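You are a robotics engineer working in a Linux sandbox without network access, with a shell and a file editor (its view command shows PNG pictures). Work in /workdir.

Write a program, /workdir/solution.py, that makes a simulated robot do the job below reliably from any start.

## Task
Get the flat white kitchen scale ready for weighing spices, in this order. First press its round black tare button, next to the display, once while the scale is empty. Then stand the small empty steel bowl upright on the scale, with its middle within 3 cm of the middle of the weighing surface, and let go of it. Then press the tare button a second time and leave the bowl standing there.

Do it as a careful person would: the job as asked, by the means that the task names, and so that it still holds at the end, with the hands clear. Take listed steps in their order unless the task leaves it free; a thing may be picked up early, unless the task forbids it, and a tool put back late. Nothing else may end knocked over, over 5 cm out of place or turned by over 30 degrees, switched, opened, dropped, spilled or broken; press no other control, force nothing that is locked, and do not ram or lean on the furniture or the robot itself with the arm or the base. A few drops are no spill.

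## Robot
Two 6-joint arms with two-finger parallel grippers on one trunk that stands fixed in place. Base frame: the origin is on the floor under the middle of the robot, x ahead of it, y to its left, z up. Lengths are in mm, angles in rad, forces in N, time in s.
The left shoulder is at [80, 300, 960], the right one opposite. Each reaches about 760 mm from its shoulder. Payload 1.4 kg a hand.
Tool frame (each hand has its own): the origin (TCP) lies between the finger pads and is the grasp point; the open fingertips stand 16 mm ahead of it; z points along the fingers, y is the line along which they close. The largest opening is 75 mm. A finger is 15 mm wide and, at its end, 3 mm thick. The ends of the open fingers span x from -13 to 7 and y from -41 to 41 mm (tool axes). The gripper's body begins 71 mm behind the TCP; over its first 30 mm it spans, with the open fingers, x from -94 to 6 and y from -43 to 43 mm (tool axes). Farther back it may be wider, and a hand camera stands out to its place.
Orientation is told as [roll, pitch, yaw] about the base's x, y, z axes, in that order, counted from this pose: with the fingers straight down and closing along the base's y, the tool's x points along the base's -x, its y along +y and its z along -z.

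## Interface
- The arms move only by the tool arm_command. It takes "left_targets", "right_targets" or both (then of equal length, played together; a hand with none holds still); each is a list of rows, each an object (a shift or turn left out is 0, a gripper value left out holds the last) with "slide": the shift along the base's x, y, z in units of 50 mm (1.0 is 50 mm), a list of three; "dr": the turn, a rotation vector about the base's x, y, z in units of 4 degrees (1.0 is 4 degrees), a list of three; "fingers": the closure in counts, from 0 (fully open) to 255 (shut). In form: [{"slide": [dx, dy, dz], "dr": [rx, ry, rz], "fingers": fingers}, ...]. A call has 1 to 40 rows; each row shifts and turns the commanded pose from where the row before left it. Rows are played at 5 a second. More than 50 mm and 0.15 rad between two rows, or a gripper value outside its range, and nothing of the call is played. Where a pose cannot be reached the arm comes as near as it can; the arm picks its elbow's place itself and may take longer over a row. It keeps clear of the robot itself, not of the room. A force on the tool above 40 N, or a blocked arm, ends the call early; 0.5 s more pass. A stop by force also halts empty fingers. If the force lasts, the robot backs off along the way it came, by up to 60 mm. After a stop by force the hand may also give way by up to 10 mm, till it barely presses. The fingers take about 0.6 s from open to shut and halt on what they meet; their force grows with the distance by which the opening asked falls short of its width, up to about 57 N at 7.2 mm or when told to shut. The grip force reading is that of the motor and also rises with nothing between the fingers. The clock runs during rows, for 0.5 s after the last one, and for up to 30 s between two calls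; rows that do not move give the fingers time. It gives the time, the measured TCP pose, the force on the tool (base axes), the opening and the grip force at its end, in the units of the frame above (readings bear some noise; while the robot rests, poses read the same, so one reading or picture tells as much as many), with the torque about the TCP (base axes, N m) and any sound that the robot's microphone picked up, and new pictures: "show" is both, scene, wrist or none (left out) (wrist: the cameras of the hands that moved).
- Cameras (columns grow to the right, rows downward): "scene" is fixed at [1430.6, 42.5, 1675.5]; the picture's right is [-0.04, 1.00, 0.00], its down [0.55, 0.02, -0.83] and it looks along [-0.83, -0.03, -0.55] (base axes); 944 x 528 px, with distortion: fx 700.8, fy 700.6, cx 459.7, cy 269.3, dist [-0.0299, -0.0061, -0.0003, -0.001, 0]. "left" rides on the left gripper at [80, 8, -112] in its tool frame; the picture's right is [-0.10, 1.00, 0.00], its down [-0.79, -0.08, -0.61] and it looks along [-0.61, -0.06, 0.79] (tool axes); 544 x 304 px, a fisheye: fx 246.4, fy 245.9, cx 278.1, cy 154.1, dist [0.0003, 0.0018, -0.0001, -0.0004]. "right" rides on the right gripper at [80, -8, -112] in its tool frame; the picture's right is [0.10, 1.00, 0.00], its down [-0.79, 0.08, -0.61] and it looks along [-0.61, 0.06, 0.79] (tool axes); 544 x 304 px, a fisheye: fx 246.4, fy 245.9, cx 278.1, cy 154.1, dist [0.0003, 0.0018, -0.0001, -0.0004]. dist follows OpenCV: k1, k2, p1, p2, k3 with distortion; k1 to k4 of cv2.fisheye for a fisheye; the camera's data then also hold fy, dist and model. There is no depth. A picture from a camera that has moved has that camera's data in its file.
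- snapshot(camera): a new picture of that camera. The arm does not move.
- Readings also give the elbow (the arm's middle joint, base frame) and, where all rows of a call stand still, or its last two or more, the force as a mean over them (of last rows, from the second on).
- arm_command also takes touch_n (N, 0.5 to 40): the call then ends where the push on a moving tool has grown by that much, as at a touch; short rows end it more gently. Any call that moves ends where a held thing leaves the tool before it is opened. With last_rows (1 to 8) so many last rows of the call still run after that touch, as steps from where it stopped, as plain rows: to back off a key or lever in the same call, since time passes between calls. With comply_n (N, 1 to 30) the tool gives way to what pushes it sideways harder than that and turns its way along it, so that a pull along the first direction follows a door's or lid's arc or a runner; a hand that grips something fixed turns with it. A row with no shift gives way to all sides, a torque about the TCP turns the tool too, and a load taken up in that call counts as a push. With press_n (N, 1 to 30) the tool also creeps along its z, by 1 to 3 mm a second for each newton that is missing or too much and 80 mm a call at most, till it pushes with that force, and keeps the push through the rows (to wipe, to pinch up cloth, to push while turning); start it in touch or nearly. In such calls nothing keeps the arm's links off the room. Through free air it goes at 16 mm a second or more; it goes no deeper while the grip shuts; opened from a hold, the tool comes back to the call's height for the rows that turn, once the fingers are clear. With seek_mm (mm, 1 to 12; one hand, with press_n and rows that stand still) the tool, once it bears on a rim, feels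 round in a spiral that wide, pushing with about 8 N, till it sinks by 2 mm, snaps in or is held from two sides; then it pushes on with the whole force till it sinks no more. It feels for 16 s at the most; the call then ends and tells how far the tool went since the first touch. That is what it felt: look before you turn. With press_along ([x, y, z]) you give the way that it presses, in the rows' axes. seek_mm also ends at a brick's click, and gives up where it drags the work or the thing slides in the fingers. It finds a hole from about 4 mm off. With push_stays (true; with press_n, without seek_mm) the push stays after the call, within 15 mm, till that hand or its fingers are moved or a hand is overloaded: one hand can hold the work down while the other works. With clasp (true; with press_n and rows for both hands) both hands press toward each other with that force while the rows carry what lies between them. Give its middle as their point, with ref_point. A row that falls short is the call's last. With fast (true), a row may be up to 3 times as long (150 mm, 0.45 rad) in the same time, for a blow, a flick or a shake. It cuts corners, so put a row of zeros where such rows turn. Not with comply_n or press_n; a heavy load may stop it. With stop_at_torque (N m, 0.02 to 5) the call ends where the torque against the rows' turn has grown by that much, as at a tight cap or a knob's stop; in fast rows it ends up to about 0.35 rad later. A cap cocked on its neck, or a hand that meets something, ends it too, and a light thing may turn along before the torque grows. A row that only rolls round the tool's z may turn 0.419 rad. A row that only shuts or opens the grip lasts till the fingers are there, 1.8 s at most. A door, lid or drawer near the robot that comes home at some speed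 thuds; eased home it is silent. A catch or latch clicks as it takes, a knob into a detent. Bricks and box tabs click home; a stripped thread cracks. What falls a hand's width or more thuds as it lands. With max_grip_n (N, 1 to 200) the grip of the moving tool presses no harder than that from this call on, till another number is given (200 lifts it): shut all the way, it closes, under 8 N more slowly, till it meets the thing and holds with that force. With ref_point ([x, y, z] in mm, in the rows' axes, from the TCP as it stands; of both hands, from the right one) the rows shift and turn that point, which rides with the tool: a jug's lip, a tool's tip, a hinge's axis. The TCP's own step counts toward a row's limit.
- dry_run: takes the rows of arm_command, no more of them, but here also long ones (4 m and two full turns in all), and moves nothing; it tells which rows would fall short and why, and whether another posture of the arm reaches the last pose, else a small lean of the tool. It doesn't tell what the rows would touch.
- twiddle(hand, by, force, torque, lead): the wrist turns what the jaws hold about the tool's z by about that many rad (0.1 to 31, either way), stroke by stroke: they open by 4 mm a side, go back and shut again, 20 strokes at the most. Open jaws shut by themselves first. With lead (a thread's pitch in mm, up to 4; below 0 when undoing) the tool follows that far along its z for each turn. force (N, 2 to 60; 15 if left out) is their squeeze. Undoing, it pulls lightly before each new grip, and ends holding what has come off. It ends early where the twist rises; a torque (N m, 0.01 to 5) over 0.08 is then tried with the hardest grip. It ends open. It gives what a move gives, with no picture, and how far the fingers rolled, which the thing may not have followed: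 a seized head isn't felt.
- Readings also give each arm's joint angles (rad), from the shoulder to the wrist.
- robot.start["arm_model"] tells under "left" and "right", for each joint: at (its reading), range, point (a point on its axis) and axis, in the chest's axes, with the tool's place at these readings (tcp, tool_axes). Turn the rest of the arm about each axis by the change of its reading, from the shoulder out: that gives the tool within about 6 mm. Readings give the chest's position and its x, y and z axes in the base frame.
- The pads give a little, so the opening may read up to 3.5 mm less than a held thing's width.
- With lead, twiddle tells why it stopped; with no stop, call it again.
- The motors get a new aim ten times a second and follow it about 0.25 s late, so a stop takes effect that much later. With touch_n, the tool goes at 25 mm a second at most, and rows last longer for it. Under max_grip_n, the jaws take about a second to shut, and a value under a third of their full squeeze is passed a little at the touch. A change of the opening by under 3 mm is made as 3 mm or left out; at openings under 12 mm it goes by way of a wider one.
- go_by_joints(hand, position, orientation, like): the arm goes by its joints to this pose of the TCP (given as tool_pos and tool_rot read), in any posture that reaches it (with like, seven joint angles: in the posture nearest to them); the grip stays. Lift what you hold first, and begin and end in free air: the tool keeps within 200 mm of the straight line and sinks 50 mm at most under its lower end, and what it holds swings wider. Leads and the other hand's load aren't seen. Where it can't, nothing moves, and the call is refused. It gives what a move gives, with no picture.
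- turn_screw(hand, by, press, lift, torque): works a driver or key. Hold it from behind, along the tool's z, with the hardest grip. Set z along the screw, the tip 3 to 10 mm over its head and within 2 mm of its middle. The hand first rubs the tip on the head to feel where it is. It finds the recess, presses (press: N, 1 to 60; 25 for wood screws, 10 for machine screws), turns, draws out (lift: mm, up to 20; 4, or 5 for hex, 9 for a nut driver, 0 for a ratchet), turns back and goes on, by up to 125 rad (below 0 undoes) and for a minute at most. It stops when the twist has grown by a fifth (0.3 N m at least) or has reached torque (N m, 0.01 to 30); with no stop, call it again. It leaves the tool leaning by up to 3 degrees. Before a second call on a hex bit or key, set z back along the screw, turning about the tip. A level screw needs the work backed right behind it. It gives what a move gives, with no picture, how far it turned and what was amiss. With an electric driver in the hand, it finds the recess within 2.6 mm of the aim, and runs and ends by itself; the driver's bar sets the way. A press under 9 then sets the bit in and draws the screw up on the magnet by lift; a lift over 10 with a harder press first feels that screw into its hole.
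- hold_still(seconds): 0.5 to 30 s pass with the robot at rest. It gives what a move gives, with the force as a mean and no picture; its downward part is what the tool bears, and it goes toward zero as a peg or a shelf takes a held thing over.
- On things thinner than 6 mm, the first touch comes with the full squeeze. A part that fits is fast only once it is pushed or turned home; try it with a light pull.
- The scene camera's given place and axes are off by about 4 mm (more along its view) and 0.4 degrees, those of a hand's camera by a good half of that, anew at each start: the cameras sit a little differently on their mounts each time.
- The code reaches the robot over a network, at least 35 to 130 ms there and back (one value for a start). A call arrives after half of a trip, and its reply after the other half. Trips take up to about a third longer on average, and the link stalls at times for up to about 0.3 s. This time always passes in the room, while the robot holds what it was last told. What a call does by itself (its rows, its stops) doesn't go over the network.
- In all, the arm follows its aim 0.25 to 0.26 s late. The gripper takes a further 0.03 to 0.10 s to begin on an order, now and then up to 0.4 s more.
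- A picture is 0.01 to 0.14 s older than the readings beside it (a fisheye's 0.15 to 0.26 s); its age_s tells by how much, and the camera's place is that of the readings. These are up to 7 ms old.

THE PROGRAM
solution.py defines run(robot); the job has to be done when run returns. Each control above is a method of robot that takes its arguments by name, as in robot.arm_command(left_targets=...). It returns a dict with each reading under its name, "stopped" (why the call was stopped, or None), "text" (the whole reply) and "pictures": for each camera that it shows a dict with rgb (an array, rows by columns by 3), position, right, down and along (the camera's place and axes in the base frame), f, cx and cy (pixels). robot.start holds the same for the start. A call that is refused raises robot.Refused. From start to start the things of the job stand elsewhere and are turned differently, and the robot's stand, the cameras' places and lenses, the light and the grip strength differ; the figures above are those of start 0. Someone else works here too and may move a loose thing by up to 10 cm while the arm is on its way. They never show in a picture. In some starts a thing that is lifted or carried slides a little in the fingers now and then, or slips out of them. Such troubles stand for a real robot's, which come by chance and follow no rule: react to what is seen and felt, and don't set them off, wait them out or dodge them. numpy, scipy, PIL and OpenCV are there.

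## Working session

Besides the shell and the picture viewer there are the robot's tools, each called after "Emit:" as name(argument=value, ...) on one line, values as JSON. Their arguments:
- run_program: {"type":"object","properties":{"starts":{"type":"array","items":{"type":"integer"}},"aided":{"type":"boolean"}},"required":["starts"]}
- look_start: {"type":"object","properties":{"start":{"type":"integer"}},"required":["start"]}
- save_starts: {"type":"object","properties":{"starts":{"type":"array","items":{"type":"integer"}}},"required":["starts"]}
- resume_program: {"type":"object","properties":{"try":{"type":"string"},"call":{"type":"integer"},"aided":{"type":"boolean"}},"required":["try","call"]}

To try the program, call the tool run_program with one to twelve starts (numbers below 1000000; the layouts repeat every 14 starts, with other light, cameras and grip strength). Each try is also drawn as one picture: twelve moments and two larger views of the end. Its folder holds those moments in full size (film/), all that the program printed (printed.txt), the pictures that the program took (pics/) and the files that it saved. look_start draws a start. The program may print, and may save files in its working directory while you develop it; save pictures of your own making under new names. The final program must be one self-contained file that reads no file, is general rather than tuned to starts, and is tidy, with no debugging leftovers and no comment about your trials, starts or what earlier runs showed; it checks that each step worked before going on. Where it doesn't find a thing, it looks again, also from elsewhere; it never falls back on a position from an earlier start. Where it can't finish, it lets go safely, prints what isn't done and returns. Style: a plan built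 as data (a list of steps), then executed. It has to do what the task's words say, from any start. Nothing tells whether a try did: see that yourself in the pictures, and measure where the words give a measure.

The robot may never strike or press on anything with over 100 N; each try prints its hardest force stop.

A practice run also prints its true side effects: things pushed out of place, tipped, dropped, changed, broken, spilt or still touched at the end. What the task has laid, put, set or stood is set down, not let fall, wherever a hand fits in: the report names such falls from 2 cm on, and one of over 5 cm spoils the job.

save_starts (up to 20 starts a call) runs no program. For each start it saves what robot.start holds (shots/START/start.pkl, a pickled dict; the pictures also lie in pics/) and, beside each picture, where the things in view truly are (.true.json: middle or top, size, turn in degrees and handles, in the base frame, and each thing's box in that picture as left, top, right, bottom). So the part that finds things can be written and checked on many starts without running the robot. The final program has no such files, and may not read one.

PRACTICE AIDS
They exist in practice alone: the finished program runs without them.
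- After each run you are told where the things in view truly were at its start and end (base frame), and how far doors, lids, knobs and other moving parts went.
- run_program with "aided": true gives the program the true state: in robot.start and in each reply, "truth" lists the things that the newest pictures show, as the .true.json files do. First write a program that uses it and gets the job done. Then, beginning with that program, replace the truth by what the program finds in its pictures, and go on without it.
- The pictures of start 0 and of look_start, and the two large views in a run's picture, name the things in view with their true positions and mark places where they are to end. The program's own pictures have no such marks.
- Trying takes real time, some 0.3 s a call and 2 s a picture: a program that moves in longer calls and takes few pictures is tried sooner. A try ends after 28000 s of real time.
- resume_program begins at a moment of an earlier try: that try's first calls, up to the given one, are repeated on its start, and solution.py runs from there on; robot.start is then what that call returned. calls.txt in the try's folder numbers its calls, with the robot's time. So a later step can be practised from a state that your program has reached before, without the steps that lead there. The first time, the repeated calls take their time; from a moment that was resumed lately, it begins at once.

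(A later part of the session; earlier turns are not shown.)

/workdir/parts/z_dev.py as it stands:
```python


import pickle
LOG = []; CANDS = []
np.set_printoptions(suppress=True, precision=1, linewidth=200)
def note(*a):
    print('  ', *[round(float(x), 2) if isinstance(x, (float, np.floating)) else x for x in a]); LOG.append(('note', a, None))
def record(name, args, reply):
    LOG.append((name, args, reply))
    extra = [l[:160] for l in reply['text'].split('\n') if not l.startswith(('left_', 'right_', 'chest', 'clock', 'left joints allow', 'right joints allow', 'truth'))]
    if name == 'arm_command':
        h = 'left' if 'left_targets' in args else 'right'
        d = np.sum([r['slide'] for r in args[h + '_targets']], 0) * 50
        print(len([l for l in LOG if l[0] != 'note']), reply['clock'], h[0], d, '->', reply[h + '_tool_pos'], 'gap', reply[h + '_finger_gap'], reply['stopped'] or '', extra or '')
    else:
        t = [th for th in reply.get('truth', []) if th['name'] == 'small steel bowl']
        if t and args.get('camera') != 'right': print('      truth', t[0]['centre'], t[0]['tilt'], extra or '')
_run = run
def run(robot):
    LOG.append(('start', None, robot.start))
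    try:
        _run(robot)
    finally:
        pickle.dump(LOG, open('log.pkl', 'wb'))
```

```bash
cd /workdir; ls; cat build.sh; cat parts/0_head.py parts/a_cam.py parts/b_scale.py
```

```text
__pycache__
build.sh
cam0.py
dev.py
e1.py
e2.py
e3.py
explib.py
kin.py
mont.py
my
parts
pics
runs
shots
solution.py
start0
t2.py
t3.py
t4.py
t5.py
t6.py
t7.py
t8.py
t9.py
t_scale.py
tools_list.py
#!/bin/bash
cd /workdir/parts
if [ "$1" = final ]; then cat 0_head.py a_cam.py b_scale.py c_bowl.py d_arm.py e_job.py | grep -v '# DEV$' > ../solution.py
else cat 0_head.py a_cam.py b_scale.py c_bowl.py d_arm.py e_job.py z_dev.py $1 > ../solution.py; fi
python3 -m py_compile ../solution.py
"""Tare the kitchen scale, stand the steel bowl on it, and tare it again.

Lengths are in mm and angles in rad. The scene camera gives rough places. As the hands do not lie
quite where they are read, each last approach is steered by what the hand's own camera sees.
"""
import cv2
import numpy as np
from scipy.interpolate import PchipInterpolator
from scipy.ndimage import map_coordinates, maximum_filter
from scipy.spatial.transform import Rotation

UP = np.array([0.0, 0.0, 1.0])
TABLE_Z = 900.0

# The scale, in a frame at the middle of its top.
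SCALE_HEIGHT = 18.0
SCALE_HALF, SCALE_CORNER = (85.0, 110.0), 21.0
DISPLAY_AT, DISPLAY_HALF = np.array([0.0, -86.0, 0.0]), (30.0, 12.0)
BUTTON_AT, BUTTON_RADIUS = np.array([55.0, -86.0, 3.0]), 9.0
PAN_AT = np.array([0.0, 18.0, 0.0])

# The bowl; its wall is given as radius and height.
BOWL_HEIGHT, BOWL_MOUTH = 37.0, 36.0
BOWL_WALL = np.array([[20, 4], [26.5, 8], [31, 14], [34.3, 24], [37, 35]], float)
BOWL_FLARE = np.radians(14)

# The robot.
SIDES = {"left": 1, "right": -1}
UPPER_ARM, FOREARM = 264.0, 252.0
FINGERS_DOWN = np.diag([-1.0, 1.0, -1.0])
FULL_GAP = 75.0
TRAVEL_Z = 1020.0


class Unfinished(Exception):
    """A step could not be done."""


# ---------------------------------------------------------------- cameras

def unit(v):
    return v / (np.linalg.norm(v, axis=-1, keepdims=True) + 1e-9)


def turn(axis, angle):
    return Rotation.from_euler(axis, angle).as_matrix()


def ring(radius, count):
    """Points of a level circle about the origin."""
    a = np.linspace(0, 2 * np.pi, count, endpoint=False)
    return radius * np.stack([np.cos(a), np.sin(a), 0 * a], -1)


def sample(image, uv):
    """Values of a one-channel image at pixel positions; NaN outside."""
    return map_coordinates(image, [uv[..., 1], uv[..., 0]], order=1, cval=np.nan)


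class View:
    """A picture with its camera model."""

    def __init__(self, picture):
        self.position = np.array(picture["position"], float)
        u, _, vt = np.linalg.svd(np.array([picture[k] for k in ("right", "down", "along")], float))
        self.axes = u @ vt
        self.focal = np.array([picture["f"], picture.get("fy", picture["f"])])
        self.centre = np.array([picture["cx"], picture["cy"]])
        self.dist = np.append(np.array(picture.get("dist", []), float), np.zeros(5))
        self.on_hand = picture.get("model") == "fisheye"
        rgb = np.asarray(picture["rgb"], np.float32)
        self.light = np.log(cv2.GaussianBlur(rgb.mean(2), (0, 0), 0.6) + 20)
        self.busy = np.log(cv2.GaussianBlur(np.hypot(*np.gradient(self.light)), (0, 0), 0.8) + 0.01)
        r, g, b = np.log(cv2.GaussianBlur(rgb, (0, 0), 0.9) + 20).transpose(2, 0, 1)
        self.green = g - (r + b) / 2
        self.warm = r - b

    def project(self, points):
        q = (np.asarray(points, float) - self.position) @ self.axes.T
        k = self.dist
        if self.on_hand:
            r = np.hypot(q[..., 0], q[..., 1]) + 1e-9
            t = np.arctan2(r, q[..., 2])
            xy = q[..., :2] * (t * np.polyval([k[3], k[2], k[1], k[0], 1], t * t) / r)[..., None]
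        else:
            depth = np.maximum(q[..., 2], 1.0)
            x, y = np.clip(q[..., 0] / depth, -1.5, 1.5), np.clip(q[..., 1] / depth, -1.5, 1.5)
            r2 = x * x + y * y
            gain = np.polyval([k[4], k[1], k[0], 1], r2)
            xy = np.stack([x * gain + 2 * k[2] * x * y + k[3] * (r2 + 2 * x * x),
                           y * gain + 2 * k[3] * x * y + k[2] * (r2 + 2 * y * y)], -1)
        return xy * self.focal + self.centre

    def values(self, channel, points):
        return sample(channel, self.project(points))


def level_grid(middle, reach, height, step):
    """A square grid of points on a level plane."""
    d = np.arange(-reach, reach + step, step)
    x, y = np.meshgrid(middle[0] + d, middle[1] + d, indexing="ij")
    return np.stack([x, y, np.full_like(x, height)], -1)


def peaks(score, spacing, count):
    """Flat indices of the highest local maxima."""
    score = np.nan_to_num(score, nan=-np.inf)
    found = np.flatnonzero((score == maximum_filter(score, spacing)) & np.isfinite(score))
    return found[np.argsort(-score.ravel()[found])[:count]]


def fit_edges(view, edges, guess, spread, reaches):
    """Fit a pose (x, y, z, roll, pitch, yaw) so that a model's edges lie on the picture's.

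    edges holds pairs of points along the edges, points just beside them, and for each whether that
    side is lighter (1) or may be either (0). Returns the pose and, for each point, 1 where
    an edge was met, 0 where none was, and NaN where it is out of the picture.
    """
    pose = guess.copy()
    for reach in reaches:
        points, beside, sign = placed(pose, edges[0]), placed(pose, edges[1]), edges[2]
        uv = view.project(points[:, 0])
        along = unit(view.project(points[:, 1]) - uv)
        normal = np.stack([along[:, 1], -along[:, 0]], -1)
        normal *= np.sign(((view.project(beside) - uv) * normal).sum(1))[:, None]
        steps = np.arange(-reach - 0.5, reach + 0.6, 0.25)
        profile = sample(view.light, uv[:, None] + steps[None, :, None] * normal[:, None])
        slope = np.nan_to_num(profile[:, 4:] - profile[:, :-4])
        slope = np.where(sign[:, None] == 0, np.abs(slope), slope * sign[:, None])
        steps = steps[2:-2]
        crest = slope >= maximum_filter(slope, (1, 3))
        crest[:, [0, -1]] = False
        merit = np.sqrt(np.maximum(slope, 0)) * crest * np.exp(-0.7 * (steps / reach) ** 2)
        best = merit.argmax(1)
        strength = (slope * crest)[np.arange(len(best)), best]
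        weight = np.clip((strength - 0.01) / 0.04, 0, 1)
        edge = uv + steps[best][:, None] * normal
        soft = max(0.5, reach / 4)

        def misses(p):
            return ((view.project(placed(p, edges[0][:, 0])) - edge) * normal).sum(1)

        for _ in range(3):
            miss = misses(pose)
            slopes = np.stack([misses(pose + 1e-3 * d) - miss for d in np.diag(spread)], 1) / 1e-3
            trust = weight / (1 + (miss / soft) ** 2) / (3 * soft) ** 2
            pull = slopes.T @ (trust * miss) + (pose - guess) / spread
            pose = pose - spread * np.linalg.solve(slopes.T @ (trust[:, None] * slopes) + np.eye(6), pull)
    near = max(1.0, 1.1 * view.focal[0] / np.linalg.norm(pose[:3] - view.position))
    met = (np.abs(misses(pose)) < near) & (weight > 0.3)
    return pose, np.where(np.isnan(profile).any(1), np.nan, met)


def frame(pose):
    """The axes of a pose (x, y, z, roll, pitch, yaw)."""
    return Rotation.from_euler("XYZ", pose[3:]).as_matrix()


def placed(pose, points):
    """Points of a model, brought to a pose."""
    return points @ frame(pose).T + pose[:3]


def share(met):
    """The part of the outline in the picture that met an edge."""
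    return np.nansum(met) / max(np.isfinite(met).sum(), 0.4 * len(met), 1)


# ---------------------------------------------------------------- finding the scale

def rounded_box(half_x, half_y, radius, spacing):
    """Points along a rounded rectangle, and their outward normals."""
    points, normals = [], []
    for quarter in range(4):
        a, b = (half_x, half_y) if quarter % 2 == 0 else (half_y, half_x)
        straight = [([a, y, 0], [1, 0, 0]) for y in np.arange(radius - b + 2, b - radius - 1, spacing)]
        corner = [([a - radius, b - radius, 0] + radius * n, n) for n in ring(1, 20)[1:5] if radius]
        for point, normal in straight + corner:
            points.append(turn("z", quarter * np.pi / 2) @ point)
            normals.append(turn("z", quarter * np.pi / 2) @ normal)
    return np.array(points), np.array(normals)


def scale_edges():
    """The edges of the top, the display and the button, in the scale's own frame."""
    top, top_out = rounded_box(*SCALE_HALF, SCALE_CORNER, 6)
    display, display_out = rounded_box(*DISPLAY_HALF, 0, 4)
    points = np.vstack([top, display + DISPLAY_AT, ring(BUTTON_RADIUS, 24) + BUTTON_AT - [0, 0, 1]])
    out = np.vstack([top_out, display_out, ring(1, 24)])
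    sign = np.r_[np.zeros(len(top)), np.ones(len(display) + 24)]
    return np.stack([points, points + 0.5 * np.cross([0, 0, 1], out)], 1), points + 0.5 * out, sign


SCALE_EDGES = scale_edges()


def scale_guesses(view, middle, reach):
    """Likely poses of the scale: a dark round spot on white with a green display beside it."""
    grid = level_grid(middle, reach, TABLE_Z + SCALE_HEIGHT, 2.0)
    light = view.values(view.light, grid)
    seen = np.isfinite(light)
    light = np.where(seen, light, 0).astype(np.float32)
    spot = cv2.GaussianBlur(light, (0, 0), 7) - cv2.GaussianBlur(light, (0, 0), 3)
    spots = grid.reshape(-1, 3)[peaks(np.where(seen, spot, np.nan), 9, 150)]

    button = BUTTON_AT * [1, 1, 0]
    parts = {"button": ring(6, 10),
             "collar": ring(14, 12),
             "display": np.array([[x, y, 0] for x in (-25, -21, 21, 25) for y in (-6, 0, 6)]) + DISPLAY_AT - button,
             "white": np.array([[x, y, 0] for x in (-50, -25, 0, 25, 50) for y in (-66, -56)]
                               + [[x, -86, 0] for x in (-62, -50, 38)]) - button}
    shapes = [(yaw, size) for yaw in np.radians(np.arange(-180, 180, 4))
              for size in ((0.84, 0.92, 1, 1.09, 1.19) if view.on_hand else (1,))]
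    frames = np.array([size * turn("z", yaw).T for yaw, size in shapes])
    uv = {name: view.project(spots[:, None, None] + points @ frames) for name, points in parts.items()}
    white = sample(view.light, uv["white"])
    green = sample(view.green, uv["display"]) - sample(view.green, uv["white"]).mean(-1, keepdims=True)
    dark = np.median(sample(view.light, uv["collar"]), -1) - sample(view.light, uv["button"]).mean(-1)
    score = (np.minimum(dark / 0.5, 1) * np.clip(green / 0.08, -1, 1).mean(-1) * (dark > 0)
             - 2 * white.std(-1) - np.abs(sample(view.light, uv["display"]).mean(-1) - white.mean(-1) + 0.15))
    score = np.nan_to_num(score, nan=-9)
    guesses = []
    for i in np.argsort(-score.max(1))[:3]:
        yaw, size = shapes[score[i].argmax()]
        at = view.position + (spots[i] - view.position) / size
        if score[i].max() > 0:
            guesses.append(np.r_[at - turn("z", yaw) @ button, 0, 0, yaw])
    return guesses


def find_scale(view, middle, reach):
    """The pose of the scale's top, with its button within reach of middle, or None."""
    spread = np.array([15, 15, 12, 0.08, 0.08, 0.1] if view.on_hand else [15, 15, 4, 0.007, 0.007, 0.1])
    reaches = (14, 10, 7, 4, 3, 2) if view.on_hand else (6, 4, 3, 2)
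    marks = SCALE_EDGES[2] > 0
    best, best_merit = None, 0
    for guess in scale_guesses(view, middle, reach):
        pose, met = fit_edges(view, SCALE_EDGES, guess, spread, reaches)
        merit = share(met[marks]) + share(met[~marks])
        if share(met[marks]) > 0.55 and merit > max(best_merit, 1.0):
            best, best_merit = pose, merit
    note('find_scale', view.on_hand, None if best is None else np.r_[best[:3], np.degrees(best[3:])], best_merit)  # DEV
    return best


def display_width(view, scale):
    """The width of what the display shows: a lone digit with its unit is the narrowest."""
    x, y = np.meshgrid(np.arange(-28, 28.1, 0.5), np.arange(-8, 8.1, 1.0), indexing="ij")
    light = np.nan_to_num(view.values(view.light, placed(scale, np.stack([x, y, 0 * x], -1) + DISPLAY_AT)))
    inked = x[(light < np.percentile(light, 70) - 0.35).sum(1) >= 2, 0]
    return np.ptp(inked) if len(inked) else 0.0
```

```bash
cd /workdir; cat parts/c_bowl.py parts/d_arm.py
```

```text
# ---------------------------------------------------------------- finding the bowl

BOWL_PATCH = np.vstack([ring(r, n) for r, n in ((6, 4), (14, 10), (22, 16), (30, 26), (43, 28), (53, 24))])[:, :2]


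def bowl_edges(view, guess):
    """The edges of the rim and of the wall's silhouette, as seen with the rim's middle near guess."""
    eye = (view.position - guess[:3]) @ frame(guess)
    toward = np.arctan2(eye[1], eye[0])
    out = ring(1, 48) @ turn("z", toward).T
    points, normals, tangents = [BOWL_MOUTH * out], [out], [np.cross(UP, out)]
    z = np.linspace(BOWL_WALL[0, 1], BOWL_WALL[-1, 1], 20)
    wall = PchipInterpolator(BOWL_WALL[:, 1], BOWL_WALL[:, 0])
    r, flare, z = wall(z), wall(z, 1), z - BOWL_HEIGHT
    cosine = (r + flare * (eye[2] - z)) / np.hypot(eye[0], eye[1])
    shown = np.abs(cosine) < 1
    for side in (1, -1):
        a = toward + side * np.arccos(cosine[shown])
        points.append(np.stack([r[shown] * np.cos(a), r[shown] * np.sin(a), z[shown]], -1))
        normals.append(unit(np.stack([np.cos(a), np.sin(a), -flare[shown]], -1)))
        tangents.append(unit(np.cross(normals[-1], eye - points[-1])))
    points, normals, tangents = np.vstack(points), np.vstack(normals), np.vstack(tangents)
    sign = (np.arange(len(points)) < len(out)).astype(float)
    return np.stack([points, points + 0.5 * tangents], 1), points + 0.5 * normals, sign


def bowl_likeness(view, places):
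    """How much the picture looks like the empty steel bowl with its rim's middle at these places.

    Seen through its mouth, the wall is dark, most of all at the sides, and the floor is light;
    the inside is full of reflections, and the worktop around it is plain.
    """
    eye = view.position - places
    toward = unit(eye * [1, 1, 0])
    near, side = BOWL_PATCH.T
    uv = view.project(places[:, None] + near[:, None] * toward[:, None] + side[:, None] * np.cross(UP, toward)[:, None])
    inside = np.hypot(near, side) < BOWL_MOUTH
    outer_wall = ~inside & (near > 0) & (np.abs(side) < 33)
    floor = 27 * np.hypot(eye[:, :1], eye[:, 1:2]) / np.maximum(eye[:, 2:], 1)
    wall = np.clip((np.hypot(near - floor, 1.15 * side) - 22) / 10, 0, 1)
    darkness = (0.5 + 0.5 * (side / 30) ** 2) * np.clip(1.1 + near / 70, 0, 1)
    shade = np.where(inside, -0.12 - wall * darkness, -0.3 * outer_wall)
    light, busy = sample(view.light, uv), sample(view.busy, uv)
    seen = np.isfinite(light)

    def mean(values, where):
        return np.where(where, values, 0).sum(1) / (where.sum(1) + 1e-9)

    light, shade = light - mean(light, seen)[:, None], shade - mean(shade, seen)[:, None]
    match = mean(light * shade, seen) / np.sqrt((mean(light ** 2, seen) + 0.01) * mean(shade ** 2, seen) + 1e-9)
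    texture = mean(busy, seen & inside) - mean(busy, seen & ~inside & ~outer_wall)
    return (match + 0.45 * np.minimum(texture, 1.6)) * (match > 0.1) * (seen.mean(1) > 0.6)


def steel_tint(view, pose):
    """From 0 to 1, how near the colour within the rim is to that of steel on this worktop."""
    inside = placed(pose, np.vstack([ring(r, r) for r in (6, 14, 22, 30)]))
    around = placed(pose, ring(52, 36))
    tint = [np.median(np.nan_to_num(view.values(c, inside) - np.median(np.nan_to_num(view.values(c, around)))))
            for c in (view.green, view.warm)]
    return float(np.prod(np.clip([(0.1 - abs(tint[0] - 0.01)) / 0.04, (0.25 - abs(tint[1] - 0.06)) / 0.1], 0, 1)))


def fit_bowl(view, guess, tilt_spread):
    """The bowl's pose near a guess, and the parts of its rim and of its silhouette that were met."""
    spread = np.array([15, 15, 10 if view.on_hand else 1, tilt_spread, tilt_spread, 1e-4])
    edges = bowl_edges(view, guess)
    pose, met = fit_edges(view, edges, guess, spread, (12, 9, 6, 4, 3) if view.on_hand else (5, 4, 3, 2, 2))
    return pose, share(met[edges[2] > 0]), share(met[edges[2] == 0])


def find_bowl(view, middle, reach, rim_z):
    """The pose of the rim's middle of the upright bowl within reach of middle, or None."""
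    guesses = []
    for dz in (-21, -14, -7, 0, 7) if view.on_hand else (0,):
        grid = level_grid(middle, reach, rim_z + dz, 5.0)
        score = np.array([bowl_likeness(view, row) for row in grid]) * within_reach(grid)
        guesses += [(score.ravel()[i], grid.reshape(-1, 3)[i]) for i in peaks(score, 7, 10)]
    best, best_merit = None, 1.85
    for _, at in sorted(guesses, key=lambda g: -g[0])[:10]:
        pose, rim, wall = fit_bowl(view, np.r_[at, 0, 0, 0], 0.04 if view.on_hand else 0.007)
        merit = (bowl_likeness(view, pose[None, :3])[0] + rim + 0.5 * wall) * steel_tint(view, pose)
        CANDS.append((merit, pose, rim, wall))  # DEV
        if merit > best_merit:
            best, best_merit = pose, merit
    note("find_bowl", view.on_hand, best, best_merit)  # DEV
    return best


def follow_bowl(view, guess, tilt_spread=0.04):
    """The bowl's pose in a close picture, if it is still near the guess, or None."""
    shifts = np.vstack([np.zeros(3), 7 * np.eye(3), -7 * np.eye(3)])
    fits = [fit_bowl(view, guess + np.r_[shift, 0, 0, 0], tilt_spread) for shift in shifts]
    pose, rim, wall = max(fits, key=lambda fit: fit[1] + fit[2])
    note("follow_bowl", pose[:3], pose[:3] - guess[:3], np.degrees(pose[3:5]), np.array([rim, wall]) * 100)  # DEV
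    return pose if rim + wall > 0.9 else None


# ---------------------------------------------------------------- the arms

def shoulder(hand):
    return np.array([60.0, 300.0 * SIDES[hand], 960.0])


def within_reach(points):
    """Whether these places lie before the robot, near enough for one of its hands."""
    nearest = np.min([np.linalg.norm(points - shoulder(hand), axis=-1) for hand in SIDES], axis=0)
    return (nearest < 800) & (points[..., 0] > 250)


def bearing(hand, point):
    return np.arctan2(*(point - shoulder(hand))[1::-1])


def tool_axes(heading, tilt, lean=0.0, roll=0.0):
    """The tool tilted outward from straight down along a heading, leant sideways and rolled."""
    return turn("z", heading) @ turn("x", lean) @ turn("y", -tilt) @ FINGERS_DOWN @ turn("z", roll)


def comfortable(hand, position, axes):
    """Whether a pose leaves the elbow bent and the wrist short of its end."""
    knuckle = position - axes @ [44.5, 0, 166] - shoulder(hand)
    out = unit(knuckle * [1, 1, 0])
    link = unit(np.array([axes[:, 2] @ out, axes[2, 2]]))
    wrist = np.array([knuckle @ out - 20, knuckle[2]]) - 74 * link
    span = np.linalg.norm(wrist)
    if span > UPPER_ARM + FOREARM - 19:
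        return False
    forearm = np.arctan2(wrist[1], wrist[0]) - np.arccos(
        np.clip((span ** 2 + FOREARM ** 2 - UPPER_ARM ** 2) / (2 * span * FOREARM), -1, 1))
    return forearm - np.arctan2(link[1], link[0]) < 1.7


class Arm:
    """One arm, moved from the pose that it reads."""

    def __init__(self, link, hand):
        self.link, self.hand = link, hand
        self.camera_shift = np.zeros(3)

    @property
    def position(self):
        return np.array(self.link.state[self.hand + "_tool_pos"], float)

    @property
    def axes(self):
        return Rotation.from_euler("xyz", self.link.state[self.hand + "_tool_rot"]).as_matrix() @ FINGERS_DOWN

    @property
    def gap(self):
        return self.link.state[self.hand + "_finger_gap"]

    def shift(self, by, axes=None, pace=30.0, gap=None, rest=0):
        """Shift the tool and turn it to axes, easing in and out; pace is the longest row. True unless stopped."""
        by = np.asarray(by, float)
        spin = np.zeros(3) if axes is None else Rotation.from_matrix(axes @ self.axes.T).as_rotvec()
        count = int(np.ceil(np.pi / 2 * max(np.linalg.norm(by) / pace, np.linalg.norm(spin) / 0.13, 0.1)))
        parts = np.r_[np.diff(-np.cos(np.linspace(0, np.pi, count + 1))) / 2, np.zeros(rest)]
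        rows = [{"slide": (part * by / 50).tolist(), "dr": (part * spin / np.radians(4)).tolist()} for part in parts]
        if gap is not None:
            rows[0]["fingers"] = round(255 * (1 - gap / FULL_GAP))
        for first in range(0, len(rows), 40):
            reply = self.link.call("arm_command", **{self.hand + "_targets": rows[first:first + 40]})
            if reply["stopped"]:
                return False
        return True

    def move(self, position, axes=None, **how):
        return self.shift(position - self.position, axes, **how)

    def rise(self):
        """Up to where the hand clears all that is on the worktop, drawing in as it goes."""
        height = TRAVEL_Z - self.position[2]
        if height > 10:
            stretched = not comfortable(self.hand, self.position + height * UP, self.axes)
            inward = unit((shoulder(self.hand) - self.position) * [1, 1, 0])
            self.shift(height * (UP + 0.45 * stretched * inward), pace=25)

    def travel(self, position, axes, gap=None):
        """Go to a pose over the worktop, and come to rest there."""
        if np.linalg.norm((position - self.position)[:2]) > 60:
            self.rise()
        if not self.move(position, axes, pace=45, gap=gap, rest=2):
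            raise Unfinished(f"the {self.hand} hand was stopped on its way")

    def park(self):
        self.travel(shoulder(self.hand) + [250, 70 * SIDES[self.hand], TRAVEL_Z + 20 - 960],
                    tool_axes(0.25 * SIDES[self.hand], 0.3))

    def look(self):
        view = self.link.look(self.hand)
        view.position += self.axes @ self.camera_shift
        return view


class Link:
    """The calls to the robot, with its last readings and the clicks that it has heard."""

    def __init__(self, robot):
        self.robot, self.state, self.clicks = robot, dict(robot.start), 0

    def call(self, name, **arguments):
        reply = getattr(self.robot, name)(**arguments)
        record(name, arguments, reply)  # DEV
        self.state.update(reply)
        self.clicks += sum(line.count("click") for line in reply["text"].splitlines() if line.startswith("heard"))
        return reply

    def look(self, camera):
        return View(self.call("snapshot", camera=camera)["pictures"][camera])
```

```bash
cd /workdir; cat parts/e_job.py parts/z_dev.py dev.py mont.py
```

```text
# ---------------------------------------------------------------- the job

def flat(vector):
    return float(np.hypot(vector[0], vector[1]))


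def least_tilt(hand, pose_for, lowest, highest):
    """The smallest tilt (given in degrees) at which pose_for(tilt) is comfortable, or None."""
    return next((t for t in np.radians(np.arange(lowest, highest + 1)) if comfortable(hand, *pose_for(t))), None)


def grip_pose(hand, rim, side, tilt):
    """The tool's pose that pinches the bowl's wall on its left (1) or right (-1), leant along its flare."""
    heading = bearing(hand, rim) + side * 0.2
    return rim + turn("z", heading) @ [-5, 33.5 * side, -7], tool_axes(heading, tilt, lean=-side * BOWL_FLARE)


def viewing_pose(hand, point):
    """A pose from which the hand's camera looks steeply down on a point, clear of the fingers."""
    heading = bearing(hand, point)

    def pose_for(tilt):
        slant = tilt + 0.35
        axes = tool_axes(heading, tilt)
        eye = point + turn("z", heading) @ np.array([-np.tan(slant), 0, 1]) * (215 - 150 * tilt)
        return eye - axes @ [80, 0, -112], axes

    return pose_for(least_tilt(hand, pose_for, 15, 52) or np.radians(52))


class Job:
    def __init__(self, robot):
        self.link = Link(robot)
        self.arms = {hand: Arm(self.link, hand) for hand in SIDES}
        self.scale = None
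        self.bowl = None

    def raise_hands(self):
        for arm in self.arms.values():
            arm.rise()

    def survey(self):
        view = View(self.link.robot.start["pictures"]["scene"])
        self.scale = find_scale(view, [550, 0], 550)
        bowl = find_bowl(view, [550, 0], 550, TABLE_Z + BOWL_HEIGHT)
        if bowl is None or self.scale is None:
            for arm in self.arms.values():
                arm.park()
            view = self.link.look("scene")
            self.scale = find_scale(view, [550, 0], 550)
            bowl = find_bowl(view, [550, 0], 550, TABLE_Z + BOWL_HEIGHT)
        self.bowl = bowl[:3]

    def press_tare(self):
        button = placed(self.scale, BUTTON_AT)
        button[2] = TABLE_Z + SCALE_HEIGHT + BUTTON_AT[2]
        arm = self.arms["left" if button[1] > 0 else "right"]
        heading = bearing(arm.hand, button)
        side = np.sign(np.cross(button - shoulder(arm.hand), placed(self.scale, PAN_AT) - button)[2]) or 1
        tip = np.array([0, -3 * side, 16])
        short = turn("z", heading) @ [-2, 0, 0]

        def pose_for(tilt, height=45):
            axes = tool_axes(heading, tilt, roll=side * np.pi / 2)
            return button + height * UP - axes @ tip, axes

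        tilt = least_tilt(arm.hand, pose_for, 25, 50)
        note("press tilt", np.degrees(tilt))  # DEV
        position, axes = pose_for(tilt, 85)
        arm.travel(position + 12 * short, axes, gap=FULL_GAP)
        for height in (45, 28, 18, 10, None):
            view = arm.look()
            scale = find_scale(view, button, 70)
            to_go = placed(scale, BUTTON_AT) + short - arm.position - arm.axes @ tip
            note("to button", to_go, display_width(view, scale))  # DEV
            if height:
                arm.shift(to_go + height * UP, axes, pace=15, gap=0, rest=2)
        clicks = self.link.clicks
        depth = 4
        arm.shift(to_go - depth * UP, pace=4)
        while self.link.clicks == clicks and depth < 22:
            arm.shift(-4 * UP)
            depth += 4
        note("depth", depth, self.link.clicks - clicks)  # DEV
        arm.shift(-3 * UP)
        arm.shift((depth + 60) * UP, pace=20, rest=2)
        view = arm.look()
        note("display", display_width(view, find_scale(view, button, 70)), self.link.clicks - clicks)  # DEV
        arm.park()

    def stand_bowl(self):
        arm, side = self.arms["left"], 1
        goal = placed(self.scale, PAN_AT)
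        goal[2] = TABLE_Z + SCALE_HEIGHT + BOWL_HEIGHT
        tilt = least_tilt(arm.hand, lambda t: grip_pose(arm.hand, goal + 10 * UP, side, t), 35, 54)
        note("grip tilt", np.degrees(tilt))  # DEV
        for _ in range(3):
            arm.travel(*viewing_pose(arm.hand, self.bowl), gap=FULL_GAP)
            bowl = find_bowl(arm.look(), self.bowl, 150, self.bowl[2])
            if bowl is None:
                arm.park()
                self.bowl = find_bowl(self.link.look("scene"), self.bowl, 150, self.bowl[2])[:3]
                continue
            self.bowl[:2] = bowl[:2]
            for height, back in ((65, 25), (42, 0), (30, 0)):
                position, axes = grip_pose(arm.hand, bowl[:3], side, tilt)
                arm.move(position + height * UP - back * unit(axes[:, 2] * [1, 1, 0]), axes, pace=20, gap=42, rest=2)
                bowl = follow_bowl(arm.look(), np.r_[bowl[:3], 0, 0, 0])
                if bowl is None:
                    break
            if bowl is not None:
                break
        position, axes = grip_pose(arm.hand, bowl[:3], side, tilt)
        arm.move(position, pace=8, rest=1)
        follow_bowl(arm.look(), bowl)
        arm.shift(np.zeros(3), gap=0, rest=2)
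        held = arm.axes.T @ (bowl[:3] - arm.position), arm.axes.T
        floor_z = arm.position[2]

        def in_hand():
            guess = np.r_[arm.position + arm.axes @ held[0], Rotation.from_matrix(arm.axes @ held[1]).as_euler("XYZ")]
            return follow_bowl(arm.look(), guess, 0.1)

        in_hand()
        arm.shift(45 * UP, pace=10, rest=1)
        in_hand()
        position, axes = grip_pose(arm.hand, goal, side, tilt)
        position[2] = floor_z + SCALE_HEIGHT + 16
        arm.move(position, axes, pace=18, rest=2)
        in_hand()
        for _ in range(9):
            arm.shift(-5 * UP)
            if _ % 2:
                in_hand()
        arm.shift(np.zeros(3), gap=35, rest=1)
        arm.shift(55 * UP - 25 * unit(axes[:, 2] * [1, 1, 0]), pace=10, rest=2)
        follow_bowl(arm.look(), np.r_[goal, 0, 0, 0])
        arm.travel(*viewing_pose(arm.hand, goal))
        view = arm.look()
        bowl, scale = find_bowl(view, goal, 80, goal[2]), find_scale(view, placed(self.scale, BUTTON_AT), 80)
        if bowl is not None and scale is not None:
            note("on pan", (bowl[:3] - placed(scale, PAN_AT)) @ frame(scale))  # DEV
        arm.park()


def run(robot):
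    job = Job(robot)
    plan = [("raise the hands", job.raise_hands),
            ("find the scale and the bowl", job.survey),
            ("press tare with the scale empty", job.press_tare),
            ("stand the bowl on the scale", job.stand_bowl),
            ("press tare with the bowl on the scale", job.press_tare)]
    for name, step in plan:
        note("STEP", name)  # DEV
        step()


import pickle
LOG = []; CANDS = []
np.set_printoptions(suppress=True, precision=1, linewidth=200)
def note(*a):
    print('  ', *[round(float(x), 2) if isinstance(x, (float, np.floating)) else x for x in a]); LOG.append(('note', a, None))
def record(name, args, reply):
    LOG.append((name, args, reply))
    extra = [l[:160] for l in reply['text'].split('\n') if not l.startswith(('left_', 'right_', 'chest', 'clock', 'left joints allow', 'right joints allow', 'truth'))]
    if name == 'arm_command':
        h = 'left' if 'left_targets' in args else 'right'
        d = np.sum([r['slide'] for r in args[h + '_targets']], 0) * 50
        print(len([l for l in LOG if l[0] != 'note']), reply['clock'], h[0], d, '->', reply[h + '_tool_pos'], 'gap', reply[h + '_finger_gap'], reply['stopped'] or '', extra or '')
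    else:
        t = [th for th in reply.get('truth', []) if th['name'] == 'small steel bowl']
        if t and args.get('camera') != 'right': print('      truth', t[0]['centre'], t[0]['tilt'], extra or '')
_run = run
def run(robot):
    LOG.append(('start', None, robot.start))
    try:
        _run(robot)
    finally:
        pickle.dump(LOG, open('log.pkl', 'wb'))
import pickle,json,time,glob,sys
from mont import mont
exec(''.join(open('parts/'+f).read() for f in('0_head.py','a_cam.py','b_scale.py','c_bowl.py','d_arm.py','e_job.py','z_dev.py')))
np.set_printoptions(suppress=True,linewidth=160)
def overlay(pic,pts,met=None,half=70,k=3,flip=True):
    v=View(pic);uv=v.project(pts);c=np.nanmean(uv,0).round()
    M=np.array([[k,0,(half-c[0])*k],[0,k,(half*.7-c[1])*k]],float)
    im=cv2.warpAffine(np.ascontiguousarray(pic['rgb'][...,::-1]),M,(2*half*k,int(1.4*half*k)),flags=cv2.INTER_CUBIC)
    for i,p in enumerate(uv@M[:,:2].T+M[:,2]):
        cv2.circle(im,tuple(np.round(p).astype(int)),1,(0,255,0) if met is None or met[i]==1 else (0,0,255),-1)
    return im[::-1,::-1].copy() if flip and v.on_hand else im
import cv2,numpy as np,sys
def mont(ims,cols,out):
    h=max(i.shape[0] for i in ims);w=max(i.shape[1] for i in ims)
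    rows=(len(ims)+cols-1)//cols
    M=np.zeros((rows*h,cols*w,3),np.uint8)
    for k,i in enumerate(ims):
        if i.ndim==2:i=cv2.cvtColor(i,cv2.COLOR_GRAY2BGR)
        M[k//cols*h:k//cols*h+i.shape[0],k%cols*w:k%cols*w+i.shape[1]]=i
    cv2.imwrite(out,M)
if __name__=='__main__':
    d=sys.argv[1];cols=int(sys.argv[2])
    ims=[]
    for n in sys.argv[3:]:
        i=cv2.imread(f'{d}/pics/{n}.png');cv2.putText(i,n,(5,15),0,.5,(0,255,255),1);ims.append(i)
    mont(ims,cols,'my/v.png')
```

View /workdir/runs/008_start4/film.png

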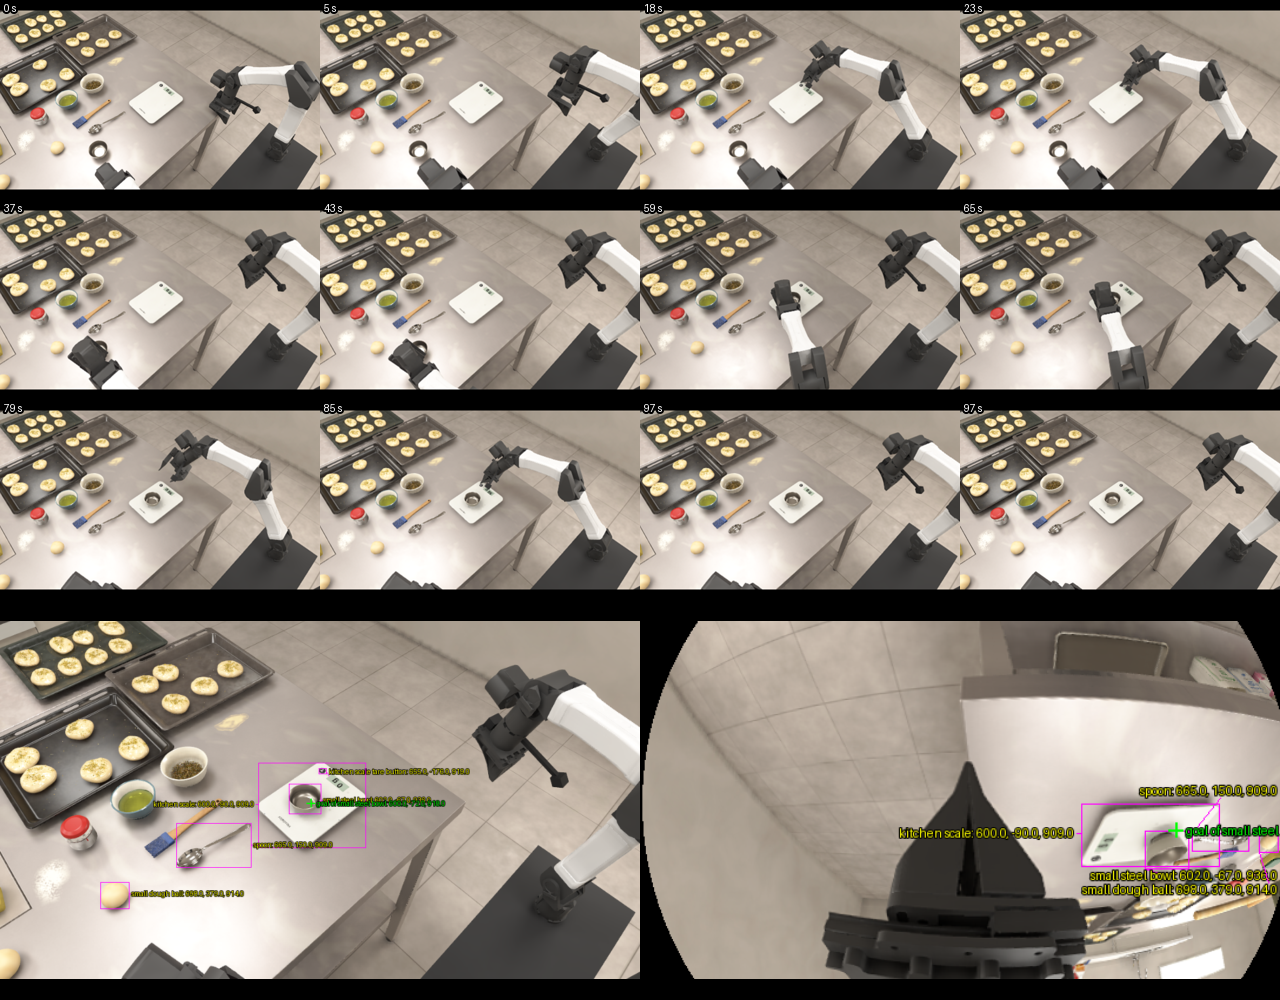

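```bash
cd /workdir; cat runs/008_start4/printed.txt | cut -c1-190; ls runs/008_start4 runs/008_start4/pics | head -80; nproc
```

```text
   STEP raise the hands
2 2.5 l [-57.6  -0.5 128.1] -> [245.9, 300.7, 1016.9] gap 74.9  
3 5.1 r [-61.   -0.1 135.5] -> [246.3, -299.7, 1017.2] gap 74.9  
   STEP find the scale and the bowl
   find_scale False [604.4 -80.9 913.8   0.3   0.    0.6] 1.91
   find_bowl False [569.2 266.8 937.    0.   -0.   -0. ] 2.55
   STEP press tare with the scale empty
   press tilt 37.0
4 11.9 r [383.5 126.5   3.4] -> [628.5, -175.6, 1027.7] gap 74.9  
   find_scale True [612.2 -83.  924.8   1.3  -1.5  -3.2] 1.95
   to button [ 24.5   1.7 -86.1] 29.0
6 14.5 r [ 24.5   1.7 -41.1] -> [652.5, -172.5, 985.8] gap 0.0  
   find_scale True [611.4 -84.9 924.1   1.6  -1.7  -3.3] 1.95
   to button [ -0.   -3.3 -45. ] 29.5
8 16.2 r [ -0.   -3.3 -17. ] -> [653.7, -174.1, 955.6] gap 0.0  
   find_scale True [611.1 -86.3 924.9   1.5  -2.   -3.2] 1.95
   to button [ -1.4  -3.2 -13.6] 29.0
10 17.8 r [-1.4 -3.2  4.4] -> [652.1, -176.7, 961.9] gap 0.0  
   find_scale True [611.1 -86.3 925.7   1.6  -1.8  -3.5] 1.96
   to button [ -0.5  -1.  -19.7] 29.0
12 19.6 r [-0.5 -1.  -9.7] -> [652.2, -176.8, 955.7] gap 0.0  
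   find_scale True [611.  -86.6 925.2   1.6  -1.8  -3.4] 1.95
   to button [ -0.6  -1.1 -14. ] 29.0
14 22.2 r [ -0.6  -1.1 -18. ] -> [652.7, -177.6, 940.8] gap 0.0  ['heard: click']
   depth 4 1
15 23.0 r [ 0.  0. -3.] -> [653.3, -177.2, 940.4] gap 0.0  
16 25.3 r [ 0.  0. 64.] -> [650.5, -178.3, 1007.9] gap 0.0  
   find_scale True [612.8 -85.4 924.7   1.6  -1.6  -3.5] 1.98
   display 29.5 1
18 26.5 r [-5.3 -1.1 12.1] -> [645.1, -178.8, 1007.4] gap 0.0  
19 30.5 r [-335.1 -191.2   32.6] -> [314.8, -370.9, 1047.8] gap 0.0  
   STEP stand the bowl on the scale
   grip tilt 51.0
20 33.8 l [292.5 -32.3   0.8] -> [534.9, 269.7, 1025.1] gap 74.9  
      truth [567.0, 261.0, 918.0] 0 ['taken']
   find_bowl True [564.3 263.4 926.3   0.    0.    0. ] 2.17
22 37.1 l [ -4.7  27.9 -40.8] -> [533.8, 296.2, 975.8] gap 42.0  
      truth [567.0, 261.0, 918.0] 0 ['taken']
   follow_bowl [568.9 263.4 922.3] [ 4.5  0.  -4. ] [-0.   2.3] [66.7 97.2]
24 39.1 l [ 25.8  -0.2 -18.5] -> [554.8, 296.8, 960.5] gap 42.0  
      truth [567.0, 261.0, 918.0] 0 ['taken']
   follow_bowl [571.3 262.9 922.7] [ 2.4 -0.5  0.3] [-0.   2.8] [ 52.1 100. ]
26 40.8 l [  7.3  -1.3 -14.8] -> [564.2, 296.5, 948.2] gap 42.0  
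      truth [567.0, 261.0, 918.0] 0 ['taken']
   follow_bowl [569.7 263.  925.1] [-1.6  0.   2.4] [-0.9  0.7] [ 43.8 100. ]
28 43.1 l [ -3.7  -1.  -30.1] -> [563.9, 295.8, 923.2] gap 42.0  
      truth [567.0, 261.0, 918.0] 0 ['taken']
   follow_bowl [573.6 261.4 922. ] [ 3.9 -1.6 -3. ] [-0.9  2.4] [70.8 97.5]
30 44.8 l [0. 0. 0.] -> [564.0, 295.3, 922.0] gap 3.8  
      truth [566.0, 261.0, 919.0] 3 ['taken']
   follow_bowl [573.1 261.9 922.1] [ 3.4 -1.1 -3. ] [-1.5  2.1] [60.4 95. ]
32 47.4 l [ 0.  0. 45.] -> [559.3, 294.6, 948.0] gap 3.5  
      truth [561.0, 261.0, 944.0] 3 ['taken']
   follow_bowl [568.7 261.5 947.7] [ 3.6 -0.8 -3.2] [-1.6  4.4] [60.4 92.5]
34 54.5 l [  53.  -324.6    8. ] -> [615.8, -26.7, 969.7] gap 3.5  
      truth [596.0, -64.0, 964.0] 2 ['taken']
   follow_bowl [608.2 -60.9 969.9] [ 3.2 -3.2 -2.9] [-1.   2.1] [60.4 87.5]
36 55.6 l [ 0.  0. -5.] -> [616.5, -26.5, 967.6] gap 3.5  
37 56.4 l [ 0.  0. -5.] -> [617.1, -27.4, 966.9] gap 3.5  
      truth [598.0, -65.0, 961.0] 2 ['taken']
   follow_bowl [608.6 -60.8 966.5] [ 2.4 -2.4 -3.4] [-1.1  1.9] [66.7 87.5]
39 57.5 l [ 0.  0. -5.] -> [615.5, -26.8, 959.9] gap 3.5  
40 58.4 l [ 0.  0. -5.] -> [615.5, -27.3, 956.7] gap 3.5  
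      truth [596.0, -64.0, 951.0] 2 ['taken']
   follow_bowl [607.8 -61.1 956.7] [ 3.2 -2.8 -3. ] [-0.9  2.5] [62.5 82.5]
42 59.5 l [ 0.  0. -5.] -> [615.0, -27.0, 949.8] gap 3.5  
43 60.3 l [ 0.  0. -5.] -> [614.9, -26.9, 944.2] gap 3.5  
      truth [596.0, -64.0, 938.0] 2 ['taken']
   follow_bowl [607.3 -60.7 944.3] [ 3.3 -2.9 -3. ] [-0.7  1.9] [68.8 92.5]
45 61.5 l [ 0.  0. -5.] -> [616.0, -27.8, 942.4] gap 3.5  
46 62.3 l [ 0.  0. -5.] -> [618.6, -29.4, 942.3] gap 3.5  
      truth [600.0, -67.0, 937.0] 3 ['taken']
   follow_bowl [610.7 -62.8 942.3] [ 3.  -2.4 -3.1] [-1.9  0.2] [68.8 97.5]
48 63.4 l [ 0.  0. -5.] -> [620.5, -30.4, 941.9] gap 3.5  
49 64.6 l [0. 0. 0.] -> [620.4, -30.3, 941.6] gap 34.6  
50 67.7 l [-20.9  13.7  55. ] -> [598.8, -17.3, 972.5] gap 34.6  
      truth [602.0, -67.0, 936.0] 0 ['taken']
   follow_bowl [603.9 -56.4 948.4] [-0.3  6.5 -6.6] [1.  1.9] [31.2 62.5]
52 70.0 l [-58.5  -3.   56.8] -> [538.5, -19.1, 1025.5] gap 34.6  
      truth [602.0, -67.0, 936.0] 0 ['taken']
   find_bowl True [608.1 -58.7 939.4   0.    0.    0. ] 2.03
   find_scale True [602.4 -80.1 901.4   3.    2.8   0.8] 1.49
   on pan [ 4.2  5.3 37. ]
54 74.9 l [-228.5  389.1   14.5] -> [311.3, 369.7, 1050.0] gap 34.6  
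   STEP press tare with the bowl on the scale
   press tilt 37.0
55 78.9 r [316.  198.1 -26.8] -> [626.9, -175.5, 1024.0] gap 74.5  
   find_scale True [611.9 -83.3 924.9   1.5  -1.5  -3.2] 1.95
   to button [ 26.    1.1 -82.7] 41.0
57 81.3 r [ 26.    1.1 -37.7] -> [651.9, -173.4, 986.9] gap 0.0  
   find_scale True [611.  -83.8 924.3   1.7  -2.   -3.2] 1.98
   to button [  0.2  -1.4 -46. ] 41.0
59 83.1 r [  0.2  -1.4 -18. ] -> [653.3, -173.9, 957.2] gap 0.0  
   find_scale True [610.6 -84.9 925.2   1.5  -2.   -3.3] 1.96
   to button [ -1.6  -2.  -14.9] 41.0
61 84.7 r [-1.6 -2.   3.1] -> [651.6, -175.4, 959.1] gap 0.0  
   find_scale True [610.6 -86.5 925.6   1.8  -2.   -3.2] 1.95
   to button [  0.1  -2.1 -16.9] 41.0
63 86.2 r [ 0.1 -2.1 -6.9] -> [652.1, -176.5, 953.0] gap 0.0  
   find_scale True [610.6 -86.5 925.4   1.7  -2.   -3.2] 1.95
   to button [ -0.6  -1.  -10.9] 41.5
65 88.4 r [ -0.6  -1.  -14.9] -> [651.6, -177.6, 942.7] gap 0.0  
66 89.3 r [ 0.  0. -4.] -> [652.7, -177.3, 941.3] gap 0.0  ['heard: click']
   depth 8 1
67 90.1 r [ 0.  0. -3.] -> [653.3, -177.2, 941.0] gap 0.0  
68 92.4 r [ 0.  0. 68.] -> [650.0, -177.5, 1013.2] gap 0.0  
   find_scale True [612.4 -85.  924.8   1.8  -1.5  -3.4] 1.97
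   display 29.5 1
70 96.7 r [-340.  -192.5   26.8] -> [314.4, -370.7, 1034.9] gap 0.0  
runs/008_start4:
calls.txt
film
film.png
log.pkl
pics
printed.txt
solution.py

runs/008_start4/pics:
000_left.json
000_left.png
000_right.json
000_right.png
000_scene.json
000_scene.png
006_right.json
006_right.png
008_right.json
008_right.png
010_right.json
010_right.png
013_right.json
013_right.png
015_right.json
015_right.png
020_right.json
020_right.png
025_left.json
025_left.png
028_left.json
028_left.png
030_left.json
030_left.png
032_left.json
032_left.png
035_left.json
035_left.png
037_left.json
037_left.png
039_left.json
039_left.png
042_left.json
042_left.png
045_left.json
045_left.png
048_left.json
048_left.png
052_left.json
052_left.png
055_left.json
055_left.png
060_left.json
060_left.png
063_left.json
063_left.png
067_right.json
067_right.png
069_right.json
069_right.png
071_right.json
071_right.png
074_right.json
074_right.png
076_right.json
076_right.png
082_right.json
082_right.png
2
```

```bash
cd /workdir; python3 mont.py runs/008_start4 3 025_left 028_left 035_left 042_left 048_left 052_left 055_left 060_left 067_right; ls runs/008_start4/pics | tail -30 | grep png
```

```text
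037_left.png
039_left.png
042_left.png
045_left.png
048_left.png
052_left.png
055_left.png
060_left.png
063_left.png
067_right.png
069_right.png
071_right.png
074_right.png
076_right.png
082_right.png
```

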